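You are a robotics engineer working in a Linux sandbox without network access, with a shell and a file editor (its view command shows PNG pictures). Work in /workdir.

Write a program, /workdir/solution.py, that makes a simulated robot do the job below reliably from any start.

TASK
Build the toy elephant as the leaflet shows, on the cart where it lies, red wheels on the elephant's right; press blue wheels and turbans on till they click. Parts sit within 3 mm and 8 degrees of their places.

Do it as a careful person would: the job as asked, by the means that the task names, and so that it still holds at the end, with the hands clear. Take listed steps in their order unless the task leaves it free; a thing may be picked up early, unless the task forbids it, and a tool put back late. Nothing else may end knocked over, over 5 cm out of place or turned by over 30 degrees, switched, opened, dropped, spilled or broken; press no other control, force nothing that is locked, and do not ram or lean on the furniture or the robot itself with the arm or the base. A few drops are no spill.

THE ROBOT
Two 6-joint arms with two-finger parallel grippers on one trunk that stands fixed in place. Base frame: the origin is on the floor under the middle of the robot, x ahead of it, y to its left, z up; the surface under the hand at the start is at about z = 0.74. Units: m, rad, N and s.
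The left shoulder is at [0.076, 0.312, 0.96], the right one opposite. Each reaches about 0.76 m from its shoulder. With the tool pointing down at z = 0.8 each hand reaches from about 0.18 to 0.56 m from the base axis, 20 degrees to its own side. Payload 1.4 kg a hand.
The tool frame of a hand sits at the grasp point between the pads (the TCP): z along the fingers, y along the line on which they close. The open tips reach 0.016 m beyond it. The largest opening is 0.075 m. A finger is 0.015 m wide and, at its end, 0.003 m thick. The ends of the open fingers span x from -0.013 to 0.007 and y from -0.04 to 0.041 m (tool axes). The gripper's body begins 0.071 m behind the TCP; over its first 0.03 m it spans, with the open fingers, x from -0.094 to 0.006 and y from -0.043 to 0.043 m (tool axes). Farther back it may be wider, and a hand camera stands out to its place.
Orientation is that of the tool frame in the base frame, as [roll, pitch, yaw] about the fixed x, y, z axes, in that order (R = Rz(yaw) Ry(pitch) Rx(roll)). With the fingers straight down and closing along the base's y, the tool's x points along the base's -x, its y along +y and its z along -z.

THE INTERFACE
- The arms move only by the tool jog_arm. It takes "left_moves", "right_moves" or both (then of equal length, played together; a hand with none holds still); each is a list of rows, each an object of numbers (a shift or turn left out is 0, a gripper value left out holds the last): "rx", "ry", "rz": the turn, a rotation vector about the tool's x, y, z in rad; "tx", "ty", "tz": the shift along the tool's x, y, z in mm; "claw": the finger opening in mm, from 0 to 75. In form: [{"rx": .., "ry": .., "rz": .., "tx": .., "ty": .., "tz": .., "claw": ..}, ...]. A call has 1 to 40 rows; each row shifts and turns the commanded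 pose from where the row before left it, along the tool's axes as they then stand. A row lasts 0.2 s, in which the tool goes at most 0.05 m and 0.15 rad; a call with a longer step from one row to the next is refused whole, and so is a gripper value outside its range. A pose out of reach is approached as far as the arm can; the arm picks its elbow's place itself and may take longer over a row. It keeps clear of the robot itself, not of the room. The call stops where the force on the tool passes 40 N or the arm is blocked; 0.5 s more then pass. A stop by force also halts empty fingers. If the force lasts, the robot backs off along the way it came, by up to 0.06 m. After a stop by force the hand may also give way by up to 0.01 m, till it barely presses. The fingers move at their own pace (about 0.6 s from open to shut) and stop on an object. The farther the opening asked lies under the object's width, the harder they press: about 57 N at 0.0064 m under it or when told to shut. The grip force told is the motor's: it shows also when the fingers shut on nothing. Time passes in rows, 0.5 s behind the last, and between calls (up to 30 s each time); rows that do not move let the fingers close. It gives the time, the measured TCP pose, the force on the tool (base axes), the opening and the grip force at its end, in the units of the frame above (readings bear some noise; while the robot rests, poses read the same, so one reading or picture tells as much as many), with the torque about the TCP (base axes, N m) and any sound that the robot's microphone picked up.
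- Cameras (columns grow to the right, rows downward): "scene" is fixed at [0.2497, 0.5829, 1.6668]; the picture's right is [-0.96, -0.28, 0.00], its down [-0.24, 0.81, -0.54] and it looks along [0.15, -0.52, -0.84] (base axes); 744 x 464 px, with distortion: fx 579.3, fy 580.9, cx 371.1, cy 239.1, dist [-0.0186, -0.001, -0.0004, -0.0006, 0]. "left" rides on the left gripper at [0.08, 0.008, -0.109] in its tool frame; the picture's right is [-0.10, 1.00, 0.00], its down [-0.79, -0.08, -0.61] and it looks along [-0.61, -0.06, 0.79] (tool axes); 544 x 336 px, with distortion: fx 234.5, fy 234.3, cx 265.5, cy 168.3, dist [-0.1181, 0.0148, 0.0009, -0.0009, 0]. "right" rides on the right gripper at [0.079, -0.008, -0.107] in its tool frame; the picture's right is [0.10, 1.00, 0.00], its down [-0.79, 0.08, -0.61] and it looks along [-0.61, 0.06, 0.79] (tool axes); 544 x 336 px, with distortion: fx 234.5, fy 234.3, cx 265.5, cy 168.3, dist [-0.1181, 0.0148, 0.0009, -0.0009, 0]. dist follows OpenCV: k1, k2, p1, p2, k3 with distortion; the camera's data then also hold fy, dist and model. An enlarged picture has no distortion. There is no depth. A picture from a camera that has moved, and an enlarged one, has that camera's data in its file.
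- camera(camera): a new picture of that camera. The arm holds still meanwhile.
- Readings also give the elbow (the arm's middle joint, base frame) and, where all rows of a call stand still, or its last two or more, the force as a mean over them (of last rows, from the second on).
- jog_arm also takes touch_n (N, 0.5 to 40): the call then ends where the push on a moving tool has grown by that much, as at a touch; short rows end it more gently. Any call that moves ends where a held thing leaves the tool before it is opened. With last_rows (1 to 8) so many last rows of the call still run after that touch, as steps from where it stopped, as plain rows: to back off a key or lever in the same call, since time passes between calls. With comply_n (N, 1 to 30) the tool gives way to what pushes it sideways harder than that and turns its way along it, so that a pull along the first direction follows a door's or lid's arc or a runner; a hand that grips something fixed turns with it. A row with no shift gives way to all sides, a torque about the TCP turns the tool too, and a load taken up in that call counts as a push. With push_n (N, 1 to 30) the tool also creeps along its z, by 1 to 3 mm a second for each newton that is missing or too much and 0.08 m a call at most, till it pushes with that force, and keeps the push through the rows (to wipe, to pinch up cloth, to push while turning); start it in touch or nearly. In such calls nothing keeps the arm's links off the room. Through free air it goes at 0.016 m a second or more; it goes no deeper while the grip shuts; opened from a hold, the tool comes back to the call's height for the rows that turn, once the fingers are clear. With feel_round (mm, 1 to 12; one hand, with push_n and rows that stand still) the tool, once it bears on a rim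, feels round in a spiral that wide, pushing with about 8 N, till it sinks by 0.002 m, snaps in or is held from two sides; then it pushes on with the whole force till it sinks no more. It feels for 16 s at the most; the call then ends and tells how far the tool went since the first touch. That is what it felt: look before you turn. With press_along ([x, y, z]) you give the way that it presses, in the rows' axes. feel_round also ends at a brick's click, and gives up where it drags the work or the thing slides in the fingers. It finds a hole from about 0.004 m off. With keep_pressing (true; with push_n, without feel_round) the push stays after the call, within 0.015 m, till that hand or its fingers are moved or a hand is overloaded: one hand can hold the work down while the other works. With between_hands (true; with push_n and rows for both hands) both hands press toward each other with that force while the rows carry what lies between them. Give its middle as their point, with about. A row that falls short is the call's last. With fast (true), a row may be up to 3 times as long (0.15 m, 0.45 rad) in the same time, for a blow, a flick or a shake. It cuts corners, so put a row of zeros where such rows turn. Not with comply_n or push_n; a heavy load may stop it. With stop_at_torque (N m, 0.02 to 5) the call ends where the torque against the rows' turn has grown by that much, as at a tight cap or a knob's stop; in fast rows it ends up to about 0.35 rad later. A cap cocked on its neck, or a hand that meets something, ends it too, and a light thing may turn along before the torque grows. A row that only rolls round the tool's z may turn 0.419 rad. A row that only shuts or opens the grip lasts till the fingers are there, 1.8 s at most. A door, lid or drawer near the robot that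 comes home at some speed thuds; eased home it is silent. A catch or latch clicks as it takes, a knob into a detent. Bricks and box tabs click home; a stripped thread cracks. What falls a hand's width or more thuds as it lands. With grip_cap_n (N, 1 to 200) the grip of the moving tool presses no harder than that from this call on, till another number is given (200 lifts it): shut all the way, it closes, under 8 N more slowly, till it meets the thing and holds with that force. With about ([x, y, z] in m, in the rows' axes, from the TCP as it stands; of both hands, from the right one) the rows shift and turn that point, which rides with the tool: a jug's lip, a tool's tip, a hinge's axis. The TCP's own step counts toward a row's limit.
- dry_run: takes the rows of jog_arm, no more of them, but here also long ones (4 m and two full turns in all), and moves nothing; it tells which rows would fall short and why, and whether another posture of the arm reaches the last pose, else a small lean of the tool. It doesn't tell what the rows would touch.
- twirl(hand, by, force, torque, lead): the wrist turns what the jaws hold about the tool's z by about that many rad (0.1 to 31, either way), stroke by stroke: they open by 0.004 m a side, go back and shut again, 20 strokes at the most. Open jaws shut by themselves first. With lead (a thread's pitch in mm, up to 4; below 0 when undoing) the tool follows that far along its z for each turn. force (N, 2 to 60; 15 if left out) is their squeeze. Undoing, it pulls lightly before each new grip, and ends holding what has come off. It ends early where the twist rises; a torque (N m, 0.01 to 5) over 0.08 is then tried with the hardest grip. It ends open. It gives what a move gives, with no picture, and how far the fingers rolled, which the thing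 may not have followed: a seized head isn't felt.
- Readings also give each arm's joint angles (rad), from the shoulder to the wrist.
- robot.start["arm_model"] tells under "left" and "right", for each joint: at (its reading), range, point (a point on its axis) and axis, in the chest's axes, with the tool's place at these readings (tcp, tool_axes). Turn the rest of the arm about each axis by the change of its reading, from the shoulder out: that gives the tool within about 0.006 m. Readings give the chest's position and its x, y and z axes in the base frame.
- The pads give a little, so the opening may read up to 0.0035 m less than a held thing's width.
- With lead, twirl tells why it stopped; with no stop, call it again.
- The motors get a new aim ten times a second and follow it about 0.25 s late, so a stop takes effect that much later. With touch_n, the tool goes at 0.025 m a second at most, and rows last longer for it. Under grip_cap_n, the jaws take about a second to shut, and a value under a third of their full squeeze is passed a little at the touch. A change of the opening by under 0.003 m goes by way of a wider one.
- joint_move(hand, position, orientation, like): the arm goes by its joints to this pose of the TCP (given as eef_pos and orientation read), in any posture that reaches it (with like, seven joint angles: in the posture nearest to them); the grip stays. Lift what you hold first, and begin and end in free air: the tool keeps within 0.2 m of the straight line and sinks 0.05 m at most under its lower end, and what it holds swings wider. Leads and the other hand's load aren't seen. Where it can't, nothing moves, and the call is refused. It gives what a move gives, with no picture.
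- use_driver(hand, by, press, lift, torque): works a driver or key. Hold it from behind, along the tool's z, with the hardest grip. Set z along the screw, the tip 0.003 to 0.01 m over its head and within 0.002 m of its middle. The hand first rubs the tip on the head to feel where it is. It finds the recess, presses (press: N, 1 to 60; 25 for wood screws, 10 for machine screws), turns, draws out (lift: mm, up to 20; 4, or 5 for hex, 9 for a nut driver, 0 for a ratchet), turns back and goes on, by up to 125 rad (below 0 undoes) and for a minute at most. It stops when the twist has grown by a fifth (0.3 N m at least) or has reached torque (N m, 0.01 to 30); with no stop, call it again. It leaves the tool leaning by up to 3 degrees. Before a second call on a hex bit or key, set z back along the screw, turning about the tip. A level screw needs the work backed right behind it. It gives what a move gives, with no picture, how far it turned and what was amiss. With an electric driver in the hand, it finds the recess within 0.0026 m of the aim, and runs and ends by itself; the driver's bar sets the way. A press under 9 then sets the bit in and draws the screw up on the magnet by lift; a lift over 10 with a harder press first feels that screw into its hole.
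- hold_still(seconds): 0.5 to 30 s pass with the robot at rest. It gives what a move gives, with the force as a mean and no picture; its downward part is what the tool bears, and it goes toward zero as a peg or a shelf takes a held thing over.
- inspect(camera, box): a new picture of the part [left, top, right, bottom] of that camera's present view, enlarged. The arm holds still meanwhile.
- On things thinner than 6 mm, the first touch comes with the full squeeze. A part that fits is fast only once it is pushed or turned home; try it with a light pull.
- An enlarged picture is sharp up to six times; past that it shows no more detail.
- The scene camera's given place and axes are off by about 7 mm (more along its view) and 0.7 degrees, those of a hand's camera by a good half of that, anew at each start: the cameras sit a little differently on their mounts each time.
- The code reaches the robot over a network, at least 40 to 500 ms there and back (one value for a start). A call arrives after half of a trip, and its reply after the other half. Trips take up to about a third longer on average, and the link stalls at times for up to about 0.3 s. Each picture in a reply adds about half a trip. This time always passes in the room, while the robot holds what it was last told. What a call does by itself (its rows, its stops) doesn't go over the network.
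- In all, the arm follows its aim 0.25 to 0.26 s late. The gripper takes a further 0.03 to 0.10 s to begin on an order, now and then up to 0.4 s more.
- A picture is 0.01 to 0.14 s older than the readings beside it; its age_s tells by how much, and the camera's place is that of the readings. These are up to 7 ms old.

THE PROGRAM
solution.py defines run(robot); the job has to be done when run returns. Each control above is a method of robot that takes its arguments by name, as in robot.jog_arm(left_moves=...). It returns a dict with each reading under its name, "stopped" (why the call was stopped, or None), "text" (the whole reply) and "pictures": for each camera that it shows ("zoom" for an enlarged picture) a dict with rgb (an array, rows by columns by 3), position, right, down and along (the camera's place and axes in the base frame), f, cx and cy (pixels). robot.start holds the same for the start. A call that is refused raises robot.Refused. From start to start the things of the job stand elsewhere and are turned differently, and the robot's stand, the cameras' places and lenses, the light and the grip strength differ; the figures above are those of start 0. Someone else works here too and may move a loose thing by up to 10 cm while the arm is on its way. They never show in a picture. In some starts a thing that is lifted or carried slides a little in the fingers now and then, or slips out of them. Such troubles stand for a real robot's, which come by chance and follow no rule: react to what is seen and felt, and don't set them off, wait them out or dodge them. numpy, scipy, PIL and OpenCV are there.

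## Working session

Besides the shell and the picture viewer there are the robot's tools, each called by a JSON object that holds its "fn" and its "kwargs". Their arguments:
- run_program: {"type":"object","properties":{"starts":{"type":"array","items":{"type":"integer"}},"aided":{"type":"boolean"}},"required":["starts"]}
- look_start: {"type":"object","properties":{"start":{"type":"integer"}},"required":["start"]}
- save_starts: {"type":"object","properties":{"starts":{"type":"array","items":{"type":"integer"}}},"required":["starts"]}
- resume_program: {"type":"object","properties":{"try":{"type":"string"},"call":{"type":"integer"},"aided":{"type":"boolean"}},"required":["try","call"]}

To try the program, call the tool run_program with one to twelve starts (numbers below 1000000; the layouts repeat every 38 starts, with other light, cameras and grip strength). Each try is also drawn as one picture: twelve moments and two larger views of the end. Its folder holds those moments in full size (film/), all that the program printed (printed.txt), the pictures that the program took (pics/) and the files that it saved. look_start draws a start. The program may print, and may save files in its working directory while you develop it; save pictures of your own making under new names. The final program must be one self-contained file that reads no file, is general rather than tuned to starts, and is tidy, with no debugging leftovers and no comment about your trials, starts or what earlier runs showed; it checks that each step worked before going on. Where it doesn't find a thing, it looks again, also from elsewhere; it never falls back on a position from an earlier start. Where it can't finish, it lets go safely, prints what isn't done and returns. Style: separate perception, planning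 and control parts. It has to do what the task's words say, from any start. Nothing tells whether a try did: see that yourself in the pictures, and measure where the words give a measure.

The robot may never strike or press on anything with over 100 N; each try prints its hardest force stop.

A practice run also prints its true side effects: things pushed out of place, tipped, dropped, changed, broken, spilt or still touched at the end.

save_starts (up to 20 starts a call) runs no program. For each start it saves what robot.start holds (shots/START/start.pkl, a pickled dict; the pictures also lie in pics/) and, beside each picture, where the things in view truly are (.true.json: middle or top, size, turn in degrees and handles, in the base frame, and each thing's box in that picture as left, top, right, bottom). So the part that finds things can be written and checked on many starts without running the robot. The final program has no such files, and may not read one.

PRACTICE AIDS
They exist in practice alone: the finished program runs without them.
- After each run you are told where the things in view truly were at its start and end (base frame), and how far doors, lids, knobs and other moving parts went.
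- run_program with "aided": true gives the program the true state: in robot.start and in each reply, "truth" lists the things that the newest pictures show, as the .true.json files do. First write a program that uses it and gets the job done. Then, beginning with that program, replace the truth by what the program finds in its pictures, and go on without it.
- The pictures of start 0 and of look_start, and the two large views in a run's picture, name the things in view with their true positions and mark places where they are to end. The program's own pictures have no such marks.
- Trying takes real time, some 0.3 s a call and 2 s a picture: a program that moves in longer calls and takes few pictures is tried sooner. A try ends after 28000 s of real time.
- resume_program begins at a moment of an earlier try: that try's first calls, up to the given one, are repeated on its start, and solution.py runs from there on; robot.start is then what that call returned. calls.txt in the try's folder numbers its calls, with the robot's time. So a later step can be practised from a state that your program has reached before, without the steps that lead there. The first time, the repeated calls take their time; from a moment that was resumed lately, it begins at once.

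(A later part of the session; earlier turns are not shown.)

```bash
cd /workdir && cat src/d_*.py src/e_*.py
```

```text
# ======================================================================
# Perception: pictures, and the edges of known shapes in them
# ======================================================================

def tone(rgb):
    """Colours as hue (three numbers) and brightness, scaled so that 1 is a usual misjudgement."""
    rgb = np.asarray(rgb, np.float32) + np.float32(6)
    size = np.sqrt(np.einsum("...i,...i", rgb, rgb))[..., None]
    return np.concatenate([rgb * (8 / size), 2 * np.log(size + 10)], -1)


def dot(a, b):
    return np.einsum("...i,...i", a, b)


def shades(colour):
    """The tone of each colour in full light, and the way from there to its tone in deep shade."""
    lit = tone(colour)
    return np.stack([lit, tone(0.22 * colour + 11) - lit], -2)


def likeness(inner, outer, *due_shades):
    """From 0 to 1: how well the tones on two sides of a line fit the shades that are due there."""
    def nearest(seen, lit, way):
        return lit + way * np.clip(dot(seen - lit, way) / (dot(way, way) + 0.01), 0, 1)[..., None]

    inner_due, outer_due = (nearest(seen, due[..., 0, :], due[..., 1, :]) for seen, due in zip((inner, outer), due_shades))
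    step, due, miss = outer - inner, outer_due - inner_due, inner - inner_due
    both, size = np.maximum(dot(step, due), 0), np.maximum(dot(due, due), 0.2)
    aligned = both * both / (size * (dot(step, step) + 0.02))
    return aligned * np.minimum(1.6 * both / size, 1) / (1 + (dot(miss, miss) / 4) ** 2)


def lookup(image, pixels):
    """The image's values at an array (a, b, 2) of pixel positions."""
    return cv2.remap(image, np.ascontiguousarray(pixels, np.float32), None, cv2.INTER_LINEAR,
                     borderMode=cv2.BORDER_REPLICATE)


class Picture:
    """One picture with its lens; `mount` is the frame of the camera that took it."""

    def __init__(self, data, mount):
        self.mount = mount
        self.rgb = np.asarray(data["rgb"], np.float32)
        self.size = np.array(self.rgb.shape[1::-1])
        self.focal = np.array([data["f"], data.get("fy", data["f"])])
        self.middle = np.array([data["cx"], data["cy"]]) - 0.5
        self.lens = data.get("dist")
        self.gain = None
        self.tones = {}

    def project(self, points):
        """Pixels of points given in the camera's axes."""
        depth = np.maximum(points[..., 2], 1e-3)
        x, y = points[..., 0] / depth, points[..., 1] / depth
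        if self.lens is not None:
            k1, k2, p1, p2 = self.lens[:4]
            x, y = np.clip(x, -5, 5), np.clip(y, -5, 5)
            r = x * x + y * y
            k = 1 + r * (k1 + r * k2)
            x, y = x * k + 2 * p1 * x * y + p2 * (r + 2 * x * x), y * k + 2 * p2 * x * y + p1 * (r + 2 * y * y)
        return np.stack([x, y], -1) * self.focal + self.middle

    def rays(self, pixels):
        """Unit directions, in the camera's axes, through these pixels."""
        rays = np.c_[(pixels - self.middle) / self.focal, np.ones(len(pixels))]
        for _ in range(0 if self.lens is None else 12):
            rays[:, :2] += (pixels - self.project(rays)) / self.focal
        return unit(rays)

    def contains(self, pixels, border=3):
        return ((pixels > border) & (pixels < self.size - 1 - border)).all(-1)

    def toned(self, blur):
        level = int(np.clip(round(2 * np.log2(max(blur, 0.1))), -1, 7))
        if level not in self.tones:
            self.tones[level] = tone(cv2.GaussianBlur(self.rgb, (0, 0), 2 ** (level / 2)))
        return self.tones[level]

    def sight(self, pixels):
        """Directions through these pixels in the base frame."""
        return self.rays(np.asarray(pixels, float)) @ self.mount.pose[:3, :3].T

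    def tinted(self, paint):
        """For each pixel from 0 to 1: how clearly its hue departs from the table's toward this paint's."""
        table, due = tone(COLOURS[[PAINT["table"], paint]] * self.gain)[:, :3]
        hue, way = self.toned(0.7)[..., :3] - table, unit(due - table)
        along = hue @ way
        strong = along > min(0.45 * norm(due - table), 0.5 + 0.2 * norm(due - table))
        return strong * np.clip((along / np.sqrt(dot(hue, hue) + 1e-6) - 0.92) / 0.08, 0, 1)


class Stage:
    """Shapes at given poses, as a camera at the pose `eye` would see them."""

    def __init__(self, picture, eye, placed):
        self.picture, self.eye, self.placed = picture, eye, placed
        self.solids = [(owner, solid, T @ solid.T) for owner, (shape, T) in enumerate(placed) for solid in shape]
        centres = np.array([apply(T, solid.centre) for shape, T in placed for solid in shape]) - eye[:3, 3]
        sine = np.array([solid.radius for _, solid, _ in self.solids]) / np.linalg.norm(centres, axis=1)
        self.toward, self.cone = unit(centres), np.where(sine < 1, np.sqrt(np.abs(1 - sine ** 2)), -1)

    def trace(self, rays):
        """For each ray: the index of the shape that it meets (-1: none), the colour there and the distance."""
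        origin, count = self.eye[:3, 3], len(rays)
        depth, owners = np.full(count, np.inf), np.full(count, -1)
        paints, upward = np.full(count, PAINT["table"]), np.ones(count)
        near = self.toward @ rays.T > self.cone[:, None]
        for k in np.flatnonzero(near.any(1)):
            owner, solid, T = self.solids[k]
            i = np.flatnonzero(near[k])
            local = rays[i] @ T[:3, :3]
            t, normal, paint = solid.hit((origin - T[:3, 3]) @ T[:3, :3], local)
            first = t < depth[i]
            i, normal = i[first], normal[first]
            depth[i], owners[i], paints[i] = t[first], owner, paint[first]
            upward[i] = -(normal @ T[2, :3]) * np.sign(dot(normal, local[first]))
        return owners, COLOURS[paints] * np.interp(upward, (-1, 0, 0.7, 1), (0.35, 0.6, 0.92, 1))[:, None], depth

    def cast(self, rays):
        return self.trace(rays)[:2]

    def depths(self, rays):
        return self.trace(rays)[2]

    def expose(self):
        """Estimates the picture's brightness and colour cast."""
        picture = self.picture
        grid = np.stack(np.meshgrid(*(np.linspace(0.04, 0.96, n) for n in (22, 14))), -1) * picture.size
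        owners, due = self.cast(picture.rays(grid.reshape(-1, 2)) @ self.eye[:3, :3].T)
        seen = lookup(picture.rgb, grid).reshape(-1, 3)
        ratio = np.log((seen + 3) / (due + 3))
        plain = (due.min(1) > 55) & (seen.max(1) < 250) & (np.ptp(ratio, axis=1) < 0.4)
        if plain.sum() < 12:
            picture.gain = np.ones(3)
            return
        level = ratio[plain].mean(1)
        alike = np.abs(level[:, None] - level) < 0.25
        picture.gain = np.exp(np.median(ratio[plain][alike[(alike.sum(1) * np.exp(-level ** 2)).argmax()]], 0))

    def outlines(self, wanted, most=160):
        """The visible edges of the shapes with these indices: {index: Outline}."""
        picture, origin, to_camera = self.picture, self.eye[:3, 3], inv(self.eye)
        if picture.gain is None:
            self.expose()
        points, ways, owners = [], [], []
        for k, (owner, solid, T) in enumerate(self.solids):
            if owner in wanted:
                centre = apply(to_camera @ self.placed[owner][1], solid.centre)
                pixel = max(norm(centre), 80) / picture.focal[0]
                if self.cone[k] > 0.8 and not picture.contains(picture.project(centre), -2.5 * solid.radius / pixel):
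                    continue
                p, w = solid.edges((origin - T[:3, 3]) @ T[:3, :3], max(3 * pixel, min(solid.radius / 14, 9 * pixel)))
                points.append(apply(T, p))
                ways.append(w @ T[:3, :3].T)
                owners.append(np.full(len(p), owner))
        if not points:
            return {}
        points, ways, owners = np.vstack(points), np.vstack(ways), np.concatenate(owners)
        across = np.cross(unit(points - origin), ways)
        keep = picture.contains(picture.project(apply(to_camera, points)), 4) & (dot(across, across) > 0.06)
        points, across, owners = points[keep], unit(across[keep]), owners[keep]

        def beside(offset):
            met, colour = self.cast(unit(np.vstack([points - offset * across, points + offset * across]) - origin))
            return met.reshape(2, -1), shades(np.minimum(colour * picture.gain, 255)).reshape(2, -1, 2, 4)

        met, close = beside(0.02)
        contrast = np.linalg.norm(close[0, :, 0] - close[1, :, 0], axis=1)
        swap = met[0] != owners
        across[swap] *= -1
        close[:, swap] = close[::-1, swap]
        keep = (contrast > 0.45) & (met == owners).any(0)
        points, across, owners, close, contrast = points[keep], across[keep], owners[keep], close[:, keep], contrast[keep]
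        _, far = beside(1.7 * np.linalg.norm(points - origin, axis=1)[:, None] / picture.focal[0])
        clean = np.linalg.norm((far - close)[:, :, 0], axis=2).max(0) < 0.5 * contrast
        found = {}
        for owner in wanted:
            i = np.flatnonzero(clean & (owners == owner))
            if len(i) >= 6:
                i = i[np.linspace(0, len(i) - 1, min(len(i), most)).astype(int)]
                found[owner] = Outline(picture, self.eye, self.placed[owner][1], points[i], across[i], far[:, i])
        return found


class Outline:
    """Points on the edges of one shape, as predicted for one picture, and the picture's edges near them."""

    MODEL_ERROR = np.r_[[0.12] * 3, [0.0015] * 3] ** 2

    def __init__(self, picture, eye, T, points, across, due):
        self.picture, self.eye, self.T, self.points, self.due = picture, eye, T, points, due
        seen = apply(inv(eye), points)
        self.pixels = picture.project(seen)
        rates = np.stack([picture.project(seen + 0.01 * axis) - self.pixels for axis in eye[:3, :3]], -1) / 0.01
        along = unit(np.einsum("nij,nj->ni", rates, np.cross(across, points - eye[:3, 3])))
        normal = along[:, ::-1] * [1, -1]
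        self.normal = normal * np.sign(np.einsum("ni,nij,nj->n", normal, rates, across))[:, None]
        slope = np.einsum("ni,nij->nj", self.normal, rates)
        self.jacobian = np.hstack([slope, np.cross(points - T[:3, 3], slope)])
        self.scale = float(np.median(np.linalg.norm(slope, axis=1)))
        self.noise = np.hypot(0.35, 0.14 * self.scale)
        self.support = 0.0

    def doubt(self, covariance):
        """How many pixels the edges may be off, given the covariance of the shape's pose."""
        return float(np.sqrt(max(np.percentile(dot(self.jacobian @ covariance, self.jacobian), 90), 0)))

    def rate(self, steps, pivot, reach, most=90):
        """How well the picture fits after each of these nudges about `pivot`, to within `reach` pixels."""
        i = np.linspace(0, len(self.points) - 1, min(len(self.points), most)).astype(int)
        R = Rotation.from_rotvec(steps[:, 3:]).as_matrix().transpose(0, 2, 1) @ self.eye[:3, :3]
        seen = (self.points[i] - pivot) @ R + ((steps[:, :3] + pivot - self.eye[:3, 3]) @ self.eye[:3, :3])[:, None]
        pixels, side = self.picture.project(seen), self.normal[i] * reach
        tones = self.picture.toned(0.4 * reach)
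        return likeness(lookup(tones, pixels - side), lookup(tones, pixels + side), *self.due[:, i]).mean(1)

    def search(self, reach):
        """Finds the likeliest edges within `reach` pixels across each predicted one."""
        offsets = np.arange(-int(reach) - 3, int(reach) + 4)
        lines = self.pixels[:, None] + offsets[:, None] * self.normal[:, None]
        along = self.normal[:, None, ::-1] * [1, -1]
        profile = sum(lookup(self.picture.rgb, lines + k * along) for k in (-1, 0, 1)) / 3
        tones = tone(profile)
        score = likeness(tones[:, :-4], tones[:, 4:], *self.due[:, :, None])
        slope = profile[:, 2:] - profile[:, :-2]
        way = unit(profile[:, 4:] - profile[:, :-4])
        before, here, after = dot(slope[:, :-2], way), dot(slope[:, 1:-1], way), dot(slope[:, 2:], way)
        score = score * ((here > before) & (here >= after))
        score *= np.sqrt(np.clip(here / (np.max(here * (score > 0.5 * score.max(1)[:, None]), 1)[:, None] + 1e-6), 0, 1))
        place = offsets[2:-2] + np.clip(0.5 * (after - before) / np.maximum(2 * here - before - after, 1e-6), -0.5, 0.5)
        best = np.argsort(-score, axis=1)[:, :3]
        self.scores, self.offsets = np.take_along_axis(score, best, 1), np.take_along_axis(place, best, 1)

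    def evidence(self, step, width):
        """Information matrix and gradient for the shape's pose, after it has been nudged by `step`."""
        miss = self.offsets - (self.jacobian @ step)[:, None]
        width = max(width, 1.8 * self.noise)
        fit = self.scores ** 2 * np.exp(-0.5 * (miss / width) ** 2)
        weight = fit / (fit.sum(1)[:, None] + 0.06)
        self.weights = weight.sum(1)
        self.misses = (weight * miss).sum(1) / (self.weights + 1e-9)
        self.support = float(self.weights.mean())
        glare = np.tanh(self.due[0, :, 0, 3] - self.due[1, :, 0, 3])
        J = np.c_[self.jacobian, glare]
        weighted = J.T * self.weights / (1.1 * width) ** 2
        H, b = weighted @ J, weighted @ self.misses
        share = H[:6, 6] / (H[6, 6] + 1 / 0.3 ** 2)
        H, b = H[:6, :6] - np.outer(share, H[6, :6]), b[:6] - share * b[6]
        soften = np.linalg.inv(np.eye(6) + H * self.MODEL_ERROR)
        return soften @ H, soften @ b


def best_nudge(outlines, pivot, covariance, tries=400):
    """A coarse search for the common nudge about `pivot` that lays these outlines on their pictures."""
    random = np.random.default_rng(0)
    weights = np.sqrt([len(o.points) for o in outlines])
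    middle, most = np.zeros(6), max(20, 200 // len(outlines))
    for _ in range(6):
        steps = np.vstack([middle, random.multivariate_normal(middle, 1.5 * covariance, tries, check_valid="ignore")])
        score = 0
        for o, weight in zip(outlines, weights / weights.sum()):
            lever = carry(o.T[:3, 3] - pivot)
            reach = np.clip(0.5 * o.doubt(lever @ covariance @ lever.T), 1.5, max(2.5, 4 * o.scale))
            score = score + weight * o.rate(steps, pivot, reach, most)
        elite = steps[np.argsort(-score)[:tries // 20]]
        middle = elite[:4].mean(0)
        covariance = 0.7 * (elite - middle).T @ (elite - middle) / len(elite) + 0.1 * covariance
    return elite[0], float(score.max())


def carry(lever):
    """Turns a nudge about one point into the same nudge about a point `lever` away."""
    M = np.eye(6)
    M[:3, 3:] = [[0, lever[2], -lever[1]], [-lever[2], 0, lever[0]], [lever[1], -lever[0], 0]]
    return M


# ======================================================================
# Perception: one Gaussian belief over cameras, arms and parts
# ======================================================================

def variances(shift, angle):
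    """A pose covariance from spreads in mm and degrees (one number each, or one for each axis)."""
    return np.diag(np.r_[np.ones(3) * shift, np.ones(3) * angle * DEG] ** 2)


def both_turned(R):
    M = np.zeros((6, 6))
    M[:3, :3] = M[3:, 3:] = R
    return M


class Fixed:
    """Something whose pose in its parent is known."""

    def __init__(self, T, parent=None, shape=None):
        self.T, self.parent, self.shape = T, parent, shape

    def locate(self, x):
        """The pose in the base frame for the correction x, and its derivative."""
        return self.mounted(self.T, x)[:2]

    def mounted(self, T, x):
        if self.parent is None:
            return T, np.zeros((6, len(x))), np.eye(3)
        above, J = self.parent.locate(x)
        T = above @ T
        return T, carry(T[:3, 3] - above[:3, 3]) @ J, above[:3, :3]

    @property
    def pose(self):
        return self.T if self.parent is None else self.parent.pose @ self.T


class Frame(Fixed):
    """Something whose pose in its parent is being estimated."""

    def __init__(self, belief, T, covariance, parent=None, shape=None):
        super().__init__(T, parent, shape)
        self.belief, self.slots = belief, belief.enrol(self, covariance)

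    def put(self, T, covariance, parent):
        self.T, self.parent = T, parent
        self.belief.reset(self.slots, covariance)

    def hand_to(self, parent, covariance):
        """Makes it ride on another frame from where it is now."""
        self.put(inv(parent.pose) @ self.pose, covariance, parent)

    def loosen(self, covariance):
        self.belief.P[self.slots, self.slots] += covariance

    def locate(self, x):
        T, J, axes = self.mounted(nudged(self.T, x[self.slots]), x)
        J[:, self.slots] = both_turned(axes)
        return T, J

    def accept(self, x):
        self.T = nudged(self.T, x[self.slots])


class Linkage:
    """The end of an arm: where its joints are read to be, corrected by the errors being estimated.

    These are, six numbers each: the joints' offsets, the pose of the arm's base, the joints' give under load,
    and their play, which changes with every move.
    """

    LIKELY = np.r_[np.zeros(9), np.array([0, -0.85, 0, 0, 0.04, 0.03, 0.3, 0.4, 0]) * DEG, np.zeros(6)]
    SPREAD = np.r_[np.array([0.6, 0.6, 0.7, 2.3, 1.6, 2.5]) * DEG, 9, 3, 3,
                   np.array([0.25, 0.35, 0.1, 0, 0.02, 0.08, 0.15, 0.2, 0, 0.06, 0.035, 0.045, 0.08, 0.08, 0.08]) * DEG]
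    BACKLASH = np.array([0.11, 0.02, 0, 0.02, 0.03, 0.04]) * DEG
    DROOP = np.array([0, 0, 0, 0.08, 0.1, 0]) * DEG

    def __init__(self, belief, kinematics):
        self.belief, self.kinematics = belief, kinematics
        self.errors, self.slots = self.LIKELY.copy(), belief.enrol(self, np.diag(self.SPREAD ** 2))
        self.q, self.load, self.slack, self.memo = np.zeros(6), np.zeros(6), np.zeros(6), None

    def read(self, q, sense):
        """Takes new joint readings; `sense` tells which way each joint last turned."""
        kept = np.exp(-np.abs(q - self.q).max() / DEG)
        play = np.arange(self.slots.stop - 6, self.slots.stop)
        self.errors[18:] *= kept
        self.belief.P[play] *= kept
        self.belief.P[:, play] *= kept
        self.belief.P[play, play] += (1 - kept ** 2) * self.SPREAD[18:] ** 2
        self.q, self.load, self.slack, self.memo = q, self.kinematics.gravity(q), -self.BACKLASH * sense, None

    def base(self, errors):
        return shifted(turn(errors[9:12], self.kinematics.base), errors[6:9])

    def bend(self, errors, load):
        return errors[:6] + errors[12:18] * load + errors[18:] + self.DROOP * np.tanh(load / 0.05)

    def evaluate(self, errors):
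        if self.memo is None or not np.array_equal(self.memo[0], errors):
            q, base = self.q + self.slack + self.bend(errors, self.load), self.base(errors)
            T, J = base @ self.kinematics.forward(q), both_turned(base[:3, :3]) @ self.kinematics.jacobian(q)
            self.memo = errors.copy(), T, np.hstack([J, carry(T[:3, 3] - self.kinematics.base), J * self.load, J])
        return self.memo[1:]

    def locate(self, x):
        J = np.zeros((6, len(x)))
        T, J[:, self.slots] = self.evaluate(self.errors + x[self.slots])
        return T, J

    def accept(self, x):
        self.errors = self.errors + x[self.slots]

    @property
    def pose(self):
        return self.evaluate(self.errors)[0]


class Belief:
    """An iterated Kalman filter whose measurements are the edges of known shapes in pictures."""

    def __init__(self):
        self.P, self.members = np.zeros((0, 0)), []

    def enrol(self, member, covariance):
        slots = slice(len(self.P), len(self.P) + len(covariance))
        self.members.append(member)
        self.P = np.pad(self.P, (0, len(covariance)))
        self.reset(slots, covariance)
        return slots

    def reset(self, slots, covariance):
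        self.P[slots], self.P[:, slots] = 0, 0
        self.P[slots, slots] = covariance

    def between(self, frame, other, x=None):
        """Both poses, and how `frame` moves as seen from `other` (in base axes) with the correction."""
        x = np.zeros(len(self.P)) if x is None else x
        (T, J), (eye, eye_J) = frame.locate(x), other.locate(x)
        return T, eye, J - carry(T[:3, 3] - eye[:3, 3]) @ eye_J

    def doubt(self, frame, other):
        J = self.between(frame, other)[2]
        return J @ self.P @ J.T

    def solve(self, x, factors):
        """The best correction and its covariance, given (derivative, information, gradient) triples at x."""
        H = sum(J.T @ info @ J for J, info, _ in factors)
        b = sum(J.T @ pull for J, _, pull in factors) + H @ x
        used = np.flatnonzero(H.any(0))
        gain = self.P[:, used] @ np.linalg.inv(np.eye(len(used)) + H[np.ix_(used, used)] @ self.P[np.ix_(used, used)])
        P = self.P - gain @ H[used] @ self.P
        return gain @ b[used], (P + P.T) / 2

    def predict(self, pictures, present, wanted, x):
        """(frame, outline, derivative) for each of the wanted frames that each picture should show."""
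        placed = [(frame.shape, frame.locate(x)[0]) for frame in present]
        indices = [present.index(frame) for frame in wanted]
        views = []
        for picture in pictures:
            for i, outline in Stage(picture, picture.mount.locate(x)[0], placed).outlines(indices).items():
                views.append((present[i], outline, self.between(present[i], picture.mount, x)[2]))
        return views

    def roughly(self, picture, present, group, x, P):
        """A factor from a coarse search for a group of frames that move as one, or None if not called for."""
        views = self.predict([picture], present, group, x)
        if not views:
            return None
        _, main, J = max(views, key=lambda view: len(view[1].points))
        if main.doubt(J @ P @ J.T) < max(2.5, 1.2 * main.scale):
            return None
        pivot = main.T[:3, 3]
        step, score = best_nudge([o for _, o, _ in views], pivot, J @ P @ J.T)
        slopes = np.vstack([o.jacobian @ carry(o.T[:3, 3] - pivot) / (1.5 + 0.5 * o.scale) for _, o, _ in views])
        info = 6 * slopes.T @ slopes / len(slopes)
        return (J, info, info @ (step + J @ x)) if score > 0.12 else None

    def fit(self, pictures, present, wanted, searches=()):
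        """Fits the pictures without changing the belief; `searches` lists (picture, frames) for coarse searches."""
        x, P, hints, views = np.zeros(len(self.P)), self.P, [], []
        for picture, group in searches:
            hint = self.roughly(picture, present, group, x, P)
            if hint is not None:
                hints.append(hint)
                x, P = self.solve(0 * x, hints)
        for _ in range(4):
            views = self.predict(pictures, present, wanted, x)
            if not views:
                return Fit(0 * x, self.P.copy(), views)
            start, widths = x, [min(o.doubt(J @ P @ J.T), 10) + o.noise for _, o, J in views]
            for (_, o, _), width in zip(views, widths):
                o.search(3 * width + 2)
            for shrink in (1.5, 1, 0.7, 0.45, 0.3, 0.2, 0.1):
                x, P = self.solve(x, [(J, *o.evidence(J @ (x - start), shrink * width))
                                      for (_, o, J), width in zip(views, widths)])
            moved = np.outer(x - start, x - start)
            if max(o.doubt(J @ moved @ J.T) / (1 + 0.5 * o.scale) for _, o, J in views) < 1.5:
                break
            P = P + 0.1 * moved
        sound = [(J, *o.evidence(J @ (x - start), 0)) for _, o, J in views if o.support > 0.38]
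        return Fit(*self.solve(x, sound), views) if sound else Fit(0 * x, self.P.copy(), views)

    def adopt(self, fit):
        self.P = fit.P
        for member in self.members:
            member.accept(fit.x)


class Fit:
    def __init__(self, x, P, views):
        self.x, self.P, self.views = x, P, views

    def outlines(self, *frames):
        return [o for frame, o, _ in self.views if frame in frames]

    def count(self, *frames):
        return sum(len(o.points) for o in self.outlines(*frames))

    def support(self, *frames):
        """The share of these frames' predicted edges that the pictures bear out."""
        return sum(o.weights.sum() for o in self.outlines(*frames)) / max(self.count(*frames), 1)

    def best_support(self, frame):
        """The same for the one picture that bears the frame out best."""
        return max((o.weights.sum() / (len(o.points) + 5) for o in self.outlines(frame)), default=0)
```

```bash
cd /workdir && cat src/f_*.py src/h_*.py
```

```text
# ======================================================================
# Perception: the hands, the cameras and the parts, and how to find them
# ======================================================================

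SEEN = 0.48
ON_TABLE = variances((1, 1, 0.05), (0.1, 0.1, 3))
SLIGHTLY = variances(0.15, 0.2)


def camera_pose(data):
    u, _, v = np.linalg.svd(np.column_stack([data["right"], data["down"], data["along"]]))
    return pose(1000 * np.array(data["position"]), u @ v)


def tool_reading(reply, hand):
    return pose(1000 * np.array(reply[hand + "_eef_pos"]),
                Rotation.from_euler("xyz", reply[hand + "_orientation"]).as_matrix())


class Camera(Frame):
    def __init__(self, robot, name, belief, T, covariance, parent=None):
        super().__init__(belief, T, covariance, parent)
        self.robot, self.name = robot, name
        self.first = Picture(robot.start["pictures"][name], self)

    def shoot(self):
        return Picture(self.robot.camera(camera=self.name)["pictures"][self.name], self)

    def box(self, point, radius):
        """The part of the view that holds this ball, or None if it lies outside."""
        seen, size = apply(inv(self.pose), point), self.first.size
        middle = self.first.project(seen)
        if seen[2] < 30 or not self.first.contains(middle):
            return None
        half = np.clip(radius * self.first.focal[0] / seen[2] / size[1], 1 / 12, 1 / 2) * size
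        middle = np.clip(middle, half, size - half)
        return [int(round(v)) for v in (*(middle - half), *(middle + half))]

    def zoom(self, point, radius):
        box = self.box(point, radius)
        return box and Picture(self.robot.inspect(camera=self.name, box=box)["pictures"]["zoom"], self)


class Hand(Frame):
    """The true tool frame of an arm, with all that rides on it."""

    def __init__(self, robot, name, belief):
        self.name, self.kinematics = name, Kinematics(name)
        self.linkage = Linkage(belief, self.kinematics)
        super().__init__(belief, pose((0.4, 0, -1)), variances(0.4, 0.1), self.linkage, hand_shape(SIDE[name]))
        mount = inv(tool_reading(robot.start, name)) @ camera_pose(robot.start["pictures"][name])
        self.camera = Camera(robot, name, belief, mount, variances(3.2, 0.25), self)
        self.fingers = [Fixed(pose(), self, shape) for shape in FINGERS.values()]
        self.links = [Fixed(pose(), None, shape) for shape in LINKS]
        self.opening, self.held = 75.0, None

    def read(self, q, sense, opening):
        self.linkage.read(q, sense)
        self.opening = opening
        for finger, side in zip(self.fingers, FINGERS):
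            finger.T = pose(side * opening / 2 * Y)
        for link, T in zip(self.links, self.link_poses(q)):
            link.T = T

    def joints(self, T):
        """About what the joints read when the tool is truly at this pose, or at each of these."""
        errors = self.linkage.errors
        return self.kinematics.inverse(inv(self.linkage.base(errors)) @ T @ inv(self.T)) - errors[:6]

    def exact_joints(self, T):
        q, linkage = self.joints(T), self.linkage
        return q + linkage.errors[:6] - linkage.bend(linkage.errors, self.kinematics.gravity(q)) - linkage.slack

    def tool_at(self, q):
        errors = self.linkage.errors
        return self.linkage.base(errors) @ self.kinematics.forward(q + errors[:6]) @ self.T

    def margin(self, T):
        return self.kinematics.margin(self.joints(T))

    def link_poses(self, q):
        errors = self.linkage.errors
        points = apply(self.linkage.base(errors), self.kinematics.chain(q + errors[:6])[1])
        return [pose(a, pointing(b - a)) for a, b in zip(points[1:4], points[2:5])]

    def body(self, T, opening):
        """(shape, pose) of the fingers, the hand and the arm's links with the tool at T."""
        fingers = [(shape, T @ pose(side * opening / 2 * Y)) for side, shape in FINGERS.items()]
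        return [*fingers, (self.shape, T), *zip(LINKS, self.link_poses(self.joints(T)))]


class Holder(Fixed):
    def __init__(self, bench, shape):
        super().__init__(pose(), bench, shape)
        self.points = surface_points(shape, 4)


class Part(Frame):
    def __init__(self, belief, kind, parent, T=None, covariance=ON_TABLE):
        super().__init__(belief, pose() if T is None else T, covariance, parent, kind.shape)
        self.kind, self.points, self.known, self.site = kind, kind.points, T is not None, None

    @property
    def centre(self):
        return apply(self.pose, self.kind.centre)


class World:
    """All that is believed about the room. The frame `bench` carries the holders and whatever lies on the table."""

    def __init__(self, robot):
        belief = self.belief = Belief()
        self.hands = {name: Hand(robot, name, belief) for name in HANDS}
        self.scene = Camera(robot, "scene", belief, camera_pose(robot.start["pictures"]["scene"]), variances(7, 0.6))
        self.bench = Frame(belief, pose(), variances(0, 0))
        self.holders = [Holder(self.bench, shape) for shape in holder_shapes()]
        self.leaflet = Fixed(pose(), self.bench, [LEAFLET])
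        self.cart = Part(belief, CART, self.bench, pose(), variances((0.5, 0.5, 0.05), (0.05, 0.05, 0.4)))
        self.parts = [Part(belief, kind, self.bench, T, variances((0.5, 0.5, 0.2), 0.7)) for kind, T in RACKED]
        self.parts += [Part(belief, kind, self.bench) for kind in LOOSE_KINDS]

    def things(self):
        return [*self.holders, self.cart, *(part for part in self.parts if part.known)]

    def present(self):
        arms = [frame for hand in self.hands.values() for frame in (hand, *hand.fingers, *hand.links)]
        return [*self.things(), self.leaflet, *arms]

    def other(self, hand):
        return next(other for other in self.hands.values() if other is not hand)

    def part_at(self, site):
        """The part that fills a site; the cart is the base of all."""
        return self.cart if site is None else next((part for part in self.parts if part.site is site), None)

    def unfit(self, part):
        """Counts a part as a spare one again."""
        part.hand_to(self.bench, 4 * SLIGHTLY)
        part.site = None

    def lose(self, part):
        self.unfit(part)
        part.known = False

    def lies_loose(self, thing):
        return thing in self.parts and thing.parent is self.bench and thing.kind in LOOSE_KINDS

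    def free_racks(self, kind):
        return [T for racked, T in RACKED if racked is kind and all(
            norm(gap(part.pose, self.bench.pose @ T)[:3]) > 30
            for part in self.parts if part.known and part.parent is self.bench)]

    def goal(self, site):
        """Where the part of a site belongs, as the toy stands now."""
        base = self.part_at(site.base)
        return (self.goal(site.base) if base is None else base.pose) @ site.T

    def stage(self, picture):
        stage = Stage(picture, picture.mount.pose, [(frame.shape, frame.pose) for frame in self.present()])
        if picture.gain is None:
            stage.expose()
        return stage

    def in_sight(self, camera, part):
        """The share of a part that a camera should see."""
        if camera.box(part.centre, 1) is None:
            return 0.0
        points, present = part.kind.points, self.present()
        rays = unit(apply(part.pose, points[::len(points) // 40]) - camera.pose[:3, 3])
        stage = Stage(None, camera.pose, [(frame.shape, frame.pose) for frame in present])
        return float(np.mean(stage.cast(rays)[0] == present.index(part)))

    def fit(self, pictures, sought=()):
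        """Fits all known things; the sought ones may be well off, and are searched for in the first picture."""
        things = self.things()
        steady = [thing for thing in things if thing not in sought and not isinstance(thing.parent, Hand)]
        searches = [(picture, steady) for picture in pictures] + [(pictures[0], [part]) for part in sought]
        return self.belief.fit(pictures, self.present(), things, searches)

    def observe(self, pictures):
        fit = self.fit(pictures)
        if any(o.support > SEEN and len(o.points) > 25 for _, o, _ in fit.views):
            self.belief.adopt(fit)
        return fit

    def follow(self, part, pictures, strays):
        """Refits a part, allowing it the least of these covariances that explains the pictures; is it there?"""
        if not pictures:
            return False
        prior, best = self.belief.P.copy(), None
        for stray in strays:
            part.loosen(stray)
            fit = self.fit(pictures, [part])
            self.belief.P = prior.copy()
            if best is None or fit.support(part) > best.support(part) + 0.03:
                best = fit
        if best.best_support(part) < SEEN:
            return False
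        self.belief.adopt(best)
        return True

    def find_bench(self, picture):
        """Searches a picture for the cart and the racks around it."""
        spots, rated = np.array(list(product(np.arange(-50, 50, 8), repeat=2))), []
        for middle in product(np.arange(300, 601, 100), np.arange(-200, 301, 100)):
            self.bench.put(pose((*middle, TABLE)), variances(0, 0), None)
            picture.gain = None
            outlines = self.stage(picture).outlines(range(len(self.things()))).values()
            steps = np.c_[spots, np.zeros((len(spots), 4))]
            scores = sum((o.rate(steps, o.T[:3, 3], 2 + 3 * o.scale, 30) for o in outlines), np.zeros(len(steps)))
            rated.append((scores.max(), *(middle + spots[scores.argmax()])))
        for _, x, y in sorted(rated, reverse=True)[:3]:
            self.bench.put(pose((x, y, TABLE)), variances((12, 12, 1), (0.1, 0.1, 2)), None)
            picture.gain = None
            fit = self.fit([picture])
            if fit.support(*self.things()) > SEEN and fit.count(*self.things()) > 150:
                self.belief.adopt(fit)
                return True
        return False

    def find_fingers(self, hand):
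        """Finds how a hand's camera sits from the fingers in its view."""
        picture = hand.camera.zoom(hand.pose[:3, 3], 25 + hand.opening / 3)
        fit = self.belief.fit([picture], self.present(), hand.fingers, [(picture, hand.fingers)])
        if fit.support(*hand.fingers) > SEEN:
            self.belief.adopt(fit)
        return fit.support(*hand.fingers) > SEEN

    def patches(self, picture, kind):
        """Patches of a kind's paint that no known thing explains: (place on the bench, rays), likeliest first."""
        stage, eye = self.stage(picture), picture.mount.pose[:3, 3]
        tint = np.max([picture.tinted(paint) for paint in kind.paints], 0)
        rows, columns = np.nonzero(tint)
        rays = picture.sight(np.c_[columns, rows])
        height = apply(self.bench.pose @ kind.rests[0][0], kind.centre)[2]
        distances = (height - eye[2]) / np.minimum(rays[:, 2], -0.01)
        spots = apply(inv(self.bench.pose), eye + rays * distances[:, None])[:, :2]
        free = ((WORK_AREA[0] < spots) & (spots < WORK_AREA[1])).all(1)
        free[free] = stage.cast(rays[free])[0] < 0
        mask = np.zeros(tint.shape, np.uint8)
        mask[rows[free], columns[free]] = 1
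        mask &= cv2.blur(mask.astype(np.float32), (3, 3)) > 0.5
        labels = (cv2.connectedComponents(cv2.dilate(mask, np.ones((5, 5))))[1] * mask)[rows, columns]
        found = []
        for label in np.flatnonzero(np.bincount(labels, minlength=1)[1:] >= 8) + 1:
            i = np.flatnonzero(labels == label)
            size = norm(distances[i]) / picture.focal[0] / kind.radius
            if 0.2 < size < 3.5:
                thin, long = np.linalg.eigvalsh(np.cov(rows[i], columns[i])) + 0.1
                merit = 3 * tint[rows[i], columns[i]].mean() - abs(np.log(size)) - 0.3 * np.log(long / thin)
                found.append((merit, spots[i].mean(0), rays[i[::len(i) // 60 + 1]]))
        return [(spot, rays) for _, spot, rays in sorted(found, key=lambda item: -item[0])]

    def guesses(self, part, picture, spot, rests):
        """Poses on the bench near a spot in which the part would best fit a picture, with their scores."""
        self.stage(picture)
        kind, bench, rated = part.kind, self.bench.pose, []
        near = [(thing.shape, thing.pose) for thing in self.present()]
        reach = 3 + 0.2 * kind.radius
        for rest, period in rests:
            for yaw in np.arange(0, period - 0.01, 22.5 * DEG):
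                T = bench @ pose((*spot, 0), rz(yaw)) @ rest
                outline = Stage(picture, picture.mount.pose, [(part.shape, T), *near]).outlines([0], 80).get(0)
                if outline is not None and len(outline.points) > 25:
                    pivot = apply(T, kind.centre)
                    spin = 10 if period > 1 else 0
                    step, score = best_nudge([outline], pivot, variances((reach, reach, 0), (0, 0, spin)), 120)
                    rated.append((score, inv(bench) @ shifted(turn(step[3:], pivot) @ T, step[:3])))
        return sorted(rated, key=lambda item: -item[0])

    def find(self, part, picture, rests, most=4):
        """Looks for a part in a wide picture, and makes sure of it in an enlarged one."""
        camera, kind = picture.mount, part.kind
        part.known = False
        for spot, rays in self.patches(picture, kind)[:most]:
            close = camera.zoom(apply(self.bench.pose @ pose((*spot, 0)) @ rests[0][0], kind.centre), kind.radius + 20)
            tried = []
            for score, T in self.guesses(part, close, spot, rests)[:3] if close else ():
                if score > 0.2:
                    part.put(T, 4 * ON_TABLE, self.bench)
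                    part.known = True
                    if np.mean(self.stage(picture).cast(rays)[0] >= 0) > 0.55:
                        tried.append((self.fit([close]), T))
                    part.known = False
            fit, T = max(tried, key=lambda item: item[0].best_support(part), default=(None, None))
            if fit is not None and fit.best_support(part) > SEEN:
                part.put(T, 4 * ON_TABLE, self.bench)
                part.known = True
                self.belief.adopt(fit)
                return True
        return False


# ======================================================================
# Control: the soft arms, moved by the belief
# ======================================================================

class Setback(Exception):
    """A step went wrong, and may be tried again."""


class Arm:
    """Turns joint targets into rows. Rows only shift the motors' aim, so that aim is tracked here.

    The aim leads the joints by their sag, by their friction, and by what they give under a wanted force.
    """

    STIFFNESS = np.array([80, 80, 80, 10, 10, 10]) * 1e3
    FRICTION, LOAD_FRICTION = np.array([0.15, 0.11, 0.15, 0.22, 0.26, 0.24]) * DEG, 0.027 * DEG
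    REVERSAL, MOST_SAG = 0.25 * DEG, 3 * DEG

    def __init__(self, hand, reply):
        self.hand, self.kinematics = hand, hand.kinematics
        self.sense, self.give = np.zeros(6), np.zeros(6)
        self.read(reply)
        self.restart()

    def read(self, reply):
        self.q = self.latest = self.kinematics.inverse(tool_reading(reply, self.hand.name))
        self.urge = np.zeros(6)
        self.hand.read(self.q, self.sense, 1000 * reply[self.hand.name + "_gripper_width"])

    def restart(self):
        """Takes the aim from where the arm is, when rows were cut short."""
        self.aim, self.expected, self.sag = self.kinematics.forward(self.q + self.give), self.q, np.zeros(6)

    def learn(self, gain, blocked=None):
        """Puts the miss of the last move down to sag, except along a direction that may be blocked."""
        miss = gain * (self.q - self.expected)
        if blocked is not None:
            J = self.kinematics.jacobian(self.q)
            miss = miss - np.linalg.solve(J, np.r_[blocked * (blocked @ J[:3] @ miss), 0, 0, 0])
        sag = np.clip(self.sag - miss, -self.MOST_SAG, self.MOST_SAG)
        self.expected, self.sag = self.expected + self.sag - sag, sag

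    def rows(self, targets, force=(0, 0, 0)):
        """Rows through these joint targets, while the tool's push changes evenly to `force`."""
        gives = np.linspace(self.give, force @ self.kinematics.jacobian(targets[-1])[:3] / self.STIFFNESS, len(targets) + 1)
        friction = self.FRICTION + self.LOAD_FRICTION * np.abs(self.kinematics.gravity(targets[-1]))
        rows = []
        for q, self.give in zip(targets, gives[1:]):
            self.sense, self.urge = np.clip([self.sense, self.urge] + (q - self.latest) / self.REVERSAL, -1, 1)
            self.expected = self.latest = q
            aim = self.kinematics.forward(self.kinematics.limited(q + self.sag + friction * self.urge + self.give, 0))
            start, step = self.aim, gap(aim, self.aim)
            count = int(max(norm(step[:3]) / 45, norm(step[3:]) / 0.14)) + 1
            for share in np.arange(1, count + 1) / count:
                local = inv(self.aim) @ nudged(start, share * step)
                shift, spin = local[:3, 3].round(1), rotvec(local[:3, :3])
                self.aim = self.aim @ pose(shift, rot(spin))
                rows.append(dict(zip(("tx", "ty", "tz", "rx", "ry", "rz"), map(float, (*shift, *spin)))))
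        return rows


class Drive:
    """Moves the hands to true poses, and listens for clicks."""

    def __init__(self, robot, world):
        self.robot, self.reply, self.clicks = robot, robot.start, 0
        self.arms = {hand: Arm(hand, robot.start) for hand in world.hands.values()}

    def play(self, moves, **options):
        """Plays {hand: rows} together."""
        length = max(map(len, moves.values()))
        for first in range(0, length, 40):
            rows = {hand.name + "_moves": (rows + [{}] * (length - len(rows)))[first:first + 40]
                    for hand, rows in moves.items()}
            try:
                reply = self.reply = self.robot.jog_arm(**rows, **options)
            except self.robot.Refused as refusal:
                reply = dict(self.reply, heard=None, stopped=f"a move was refused ({refusal})")
            self.clicks += any(sound in str(reply.get("heard")) for sound in ("click", "snap"))
            for arm in self.arms.values():
                arm.read(reply)
            if reply["stopped"] or "out of reach" in reply["text"]:
                for hand in moves:
                    self.arms[hand].restart()
                raise Setback(reply["stopped"] or "the arm fell short")

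    def move(self, hand, targets, force=(0, 0, 0)):
        self.play({hand: self.arms[hand].rows(targets, force)})

    def run(self, hand, path):
        """Runs along joint angles through free air, slowly at both ends."""
        arm = self.arms[hand]
        corners = np.array([arm.expected, *path])
        marks = np.cumsum([0] + [arm.kinematics.sweep(a, b) + 1e-6 for a, b in zip(corners, corners[1:])])
        stops = [0]
        while stops[-1] < marks[-1]:
            stops.append(stops[-1] + min(6 + 0.5 * stops[-1], 4 + 0.3 * (marks[-1] - stops[-1]), 30 if hand.held else 45))
        self.move(hand, np.column_stack([np.interp(stops[1:], marks, angles) for angles in corners.T]))
        arm.learn(0.5)

    def slide(self, hand, start, end, pace=5):
        """Moves along a straight line, by `pace` in each row."""
        step = gap(end, start)
        shares = evenly(0, 1, pace / (norm(step[:3]) + 60 * norm(step[3:]) + 1e-6))[1:]
        self.move(hand, [hand.exact_joints(nudged(start, share * step)) for share in shares])

    def settle(self, hand, T, tolerance, point=(0, 0, 7), loose=(0, 0, 0)):
        """Goes to a pose in free air till a point of the tool is within tolerance, or thrice that along `loose`.

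        Every move scatters a little, so the tolerance grows from one try to the next.
        """
        for leeway in np.arange(1, 3, 0.2):
            miss = apply(T, point) - apply(hand.pose, point)
            if norm(miss - np.multiply(loose, miss @ loose) * 2 / 3) < leeway * tolerance and norm(gap(T, hand.pose)[3:]) < DEG:
                return
            self.slide(hand, hand.pose, T)
            self.arms[hand].learn(0.3)
        if norm(gap(T, hand.pose)[:3]) > 4:
            raise Setback("the hand doesn't get to its pose")

    def push(self, pushes, rows=3):
        """Holds each hand at a pose while it pushes with a force: {hand: (pose, force)}."""
        self.play({hand: self.arms[hand].rows([hand.exact_joints(T)] * rows, force) for hand, (T, force) in pushes.items()})

    def relax(self, *hands):
        """Lets the hands rest where they are, pushing on nothing."""
        rows = 2 + int(max(np.abs(self.arms[hand].give).max() for hand in hands) / 0.03)
        self.push({hand: (hand.pose, (0, 0, 0)) for hand in hands}, rows)

    def grip(self, hand, opening, force=200):
        self.play({hand: [{"claw": float(np.clip(opening, 0, 75))}, {}]}, grip_cap_n=force)
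```

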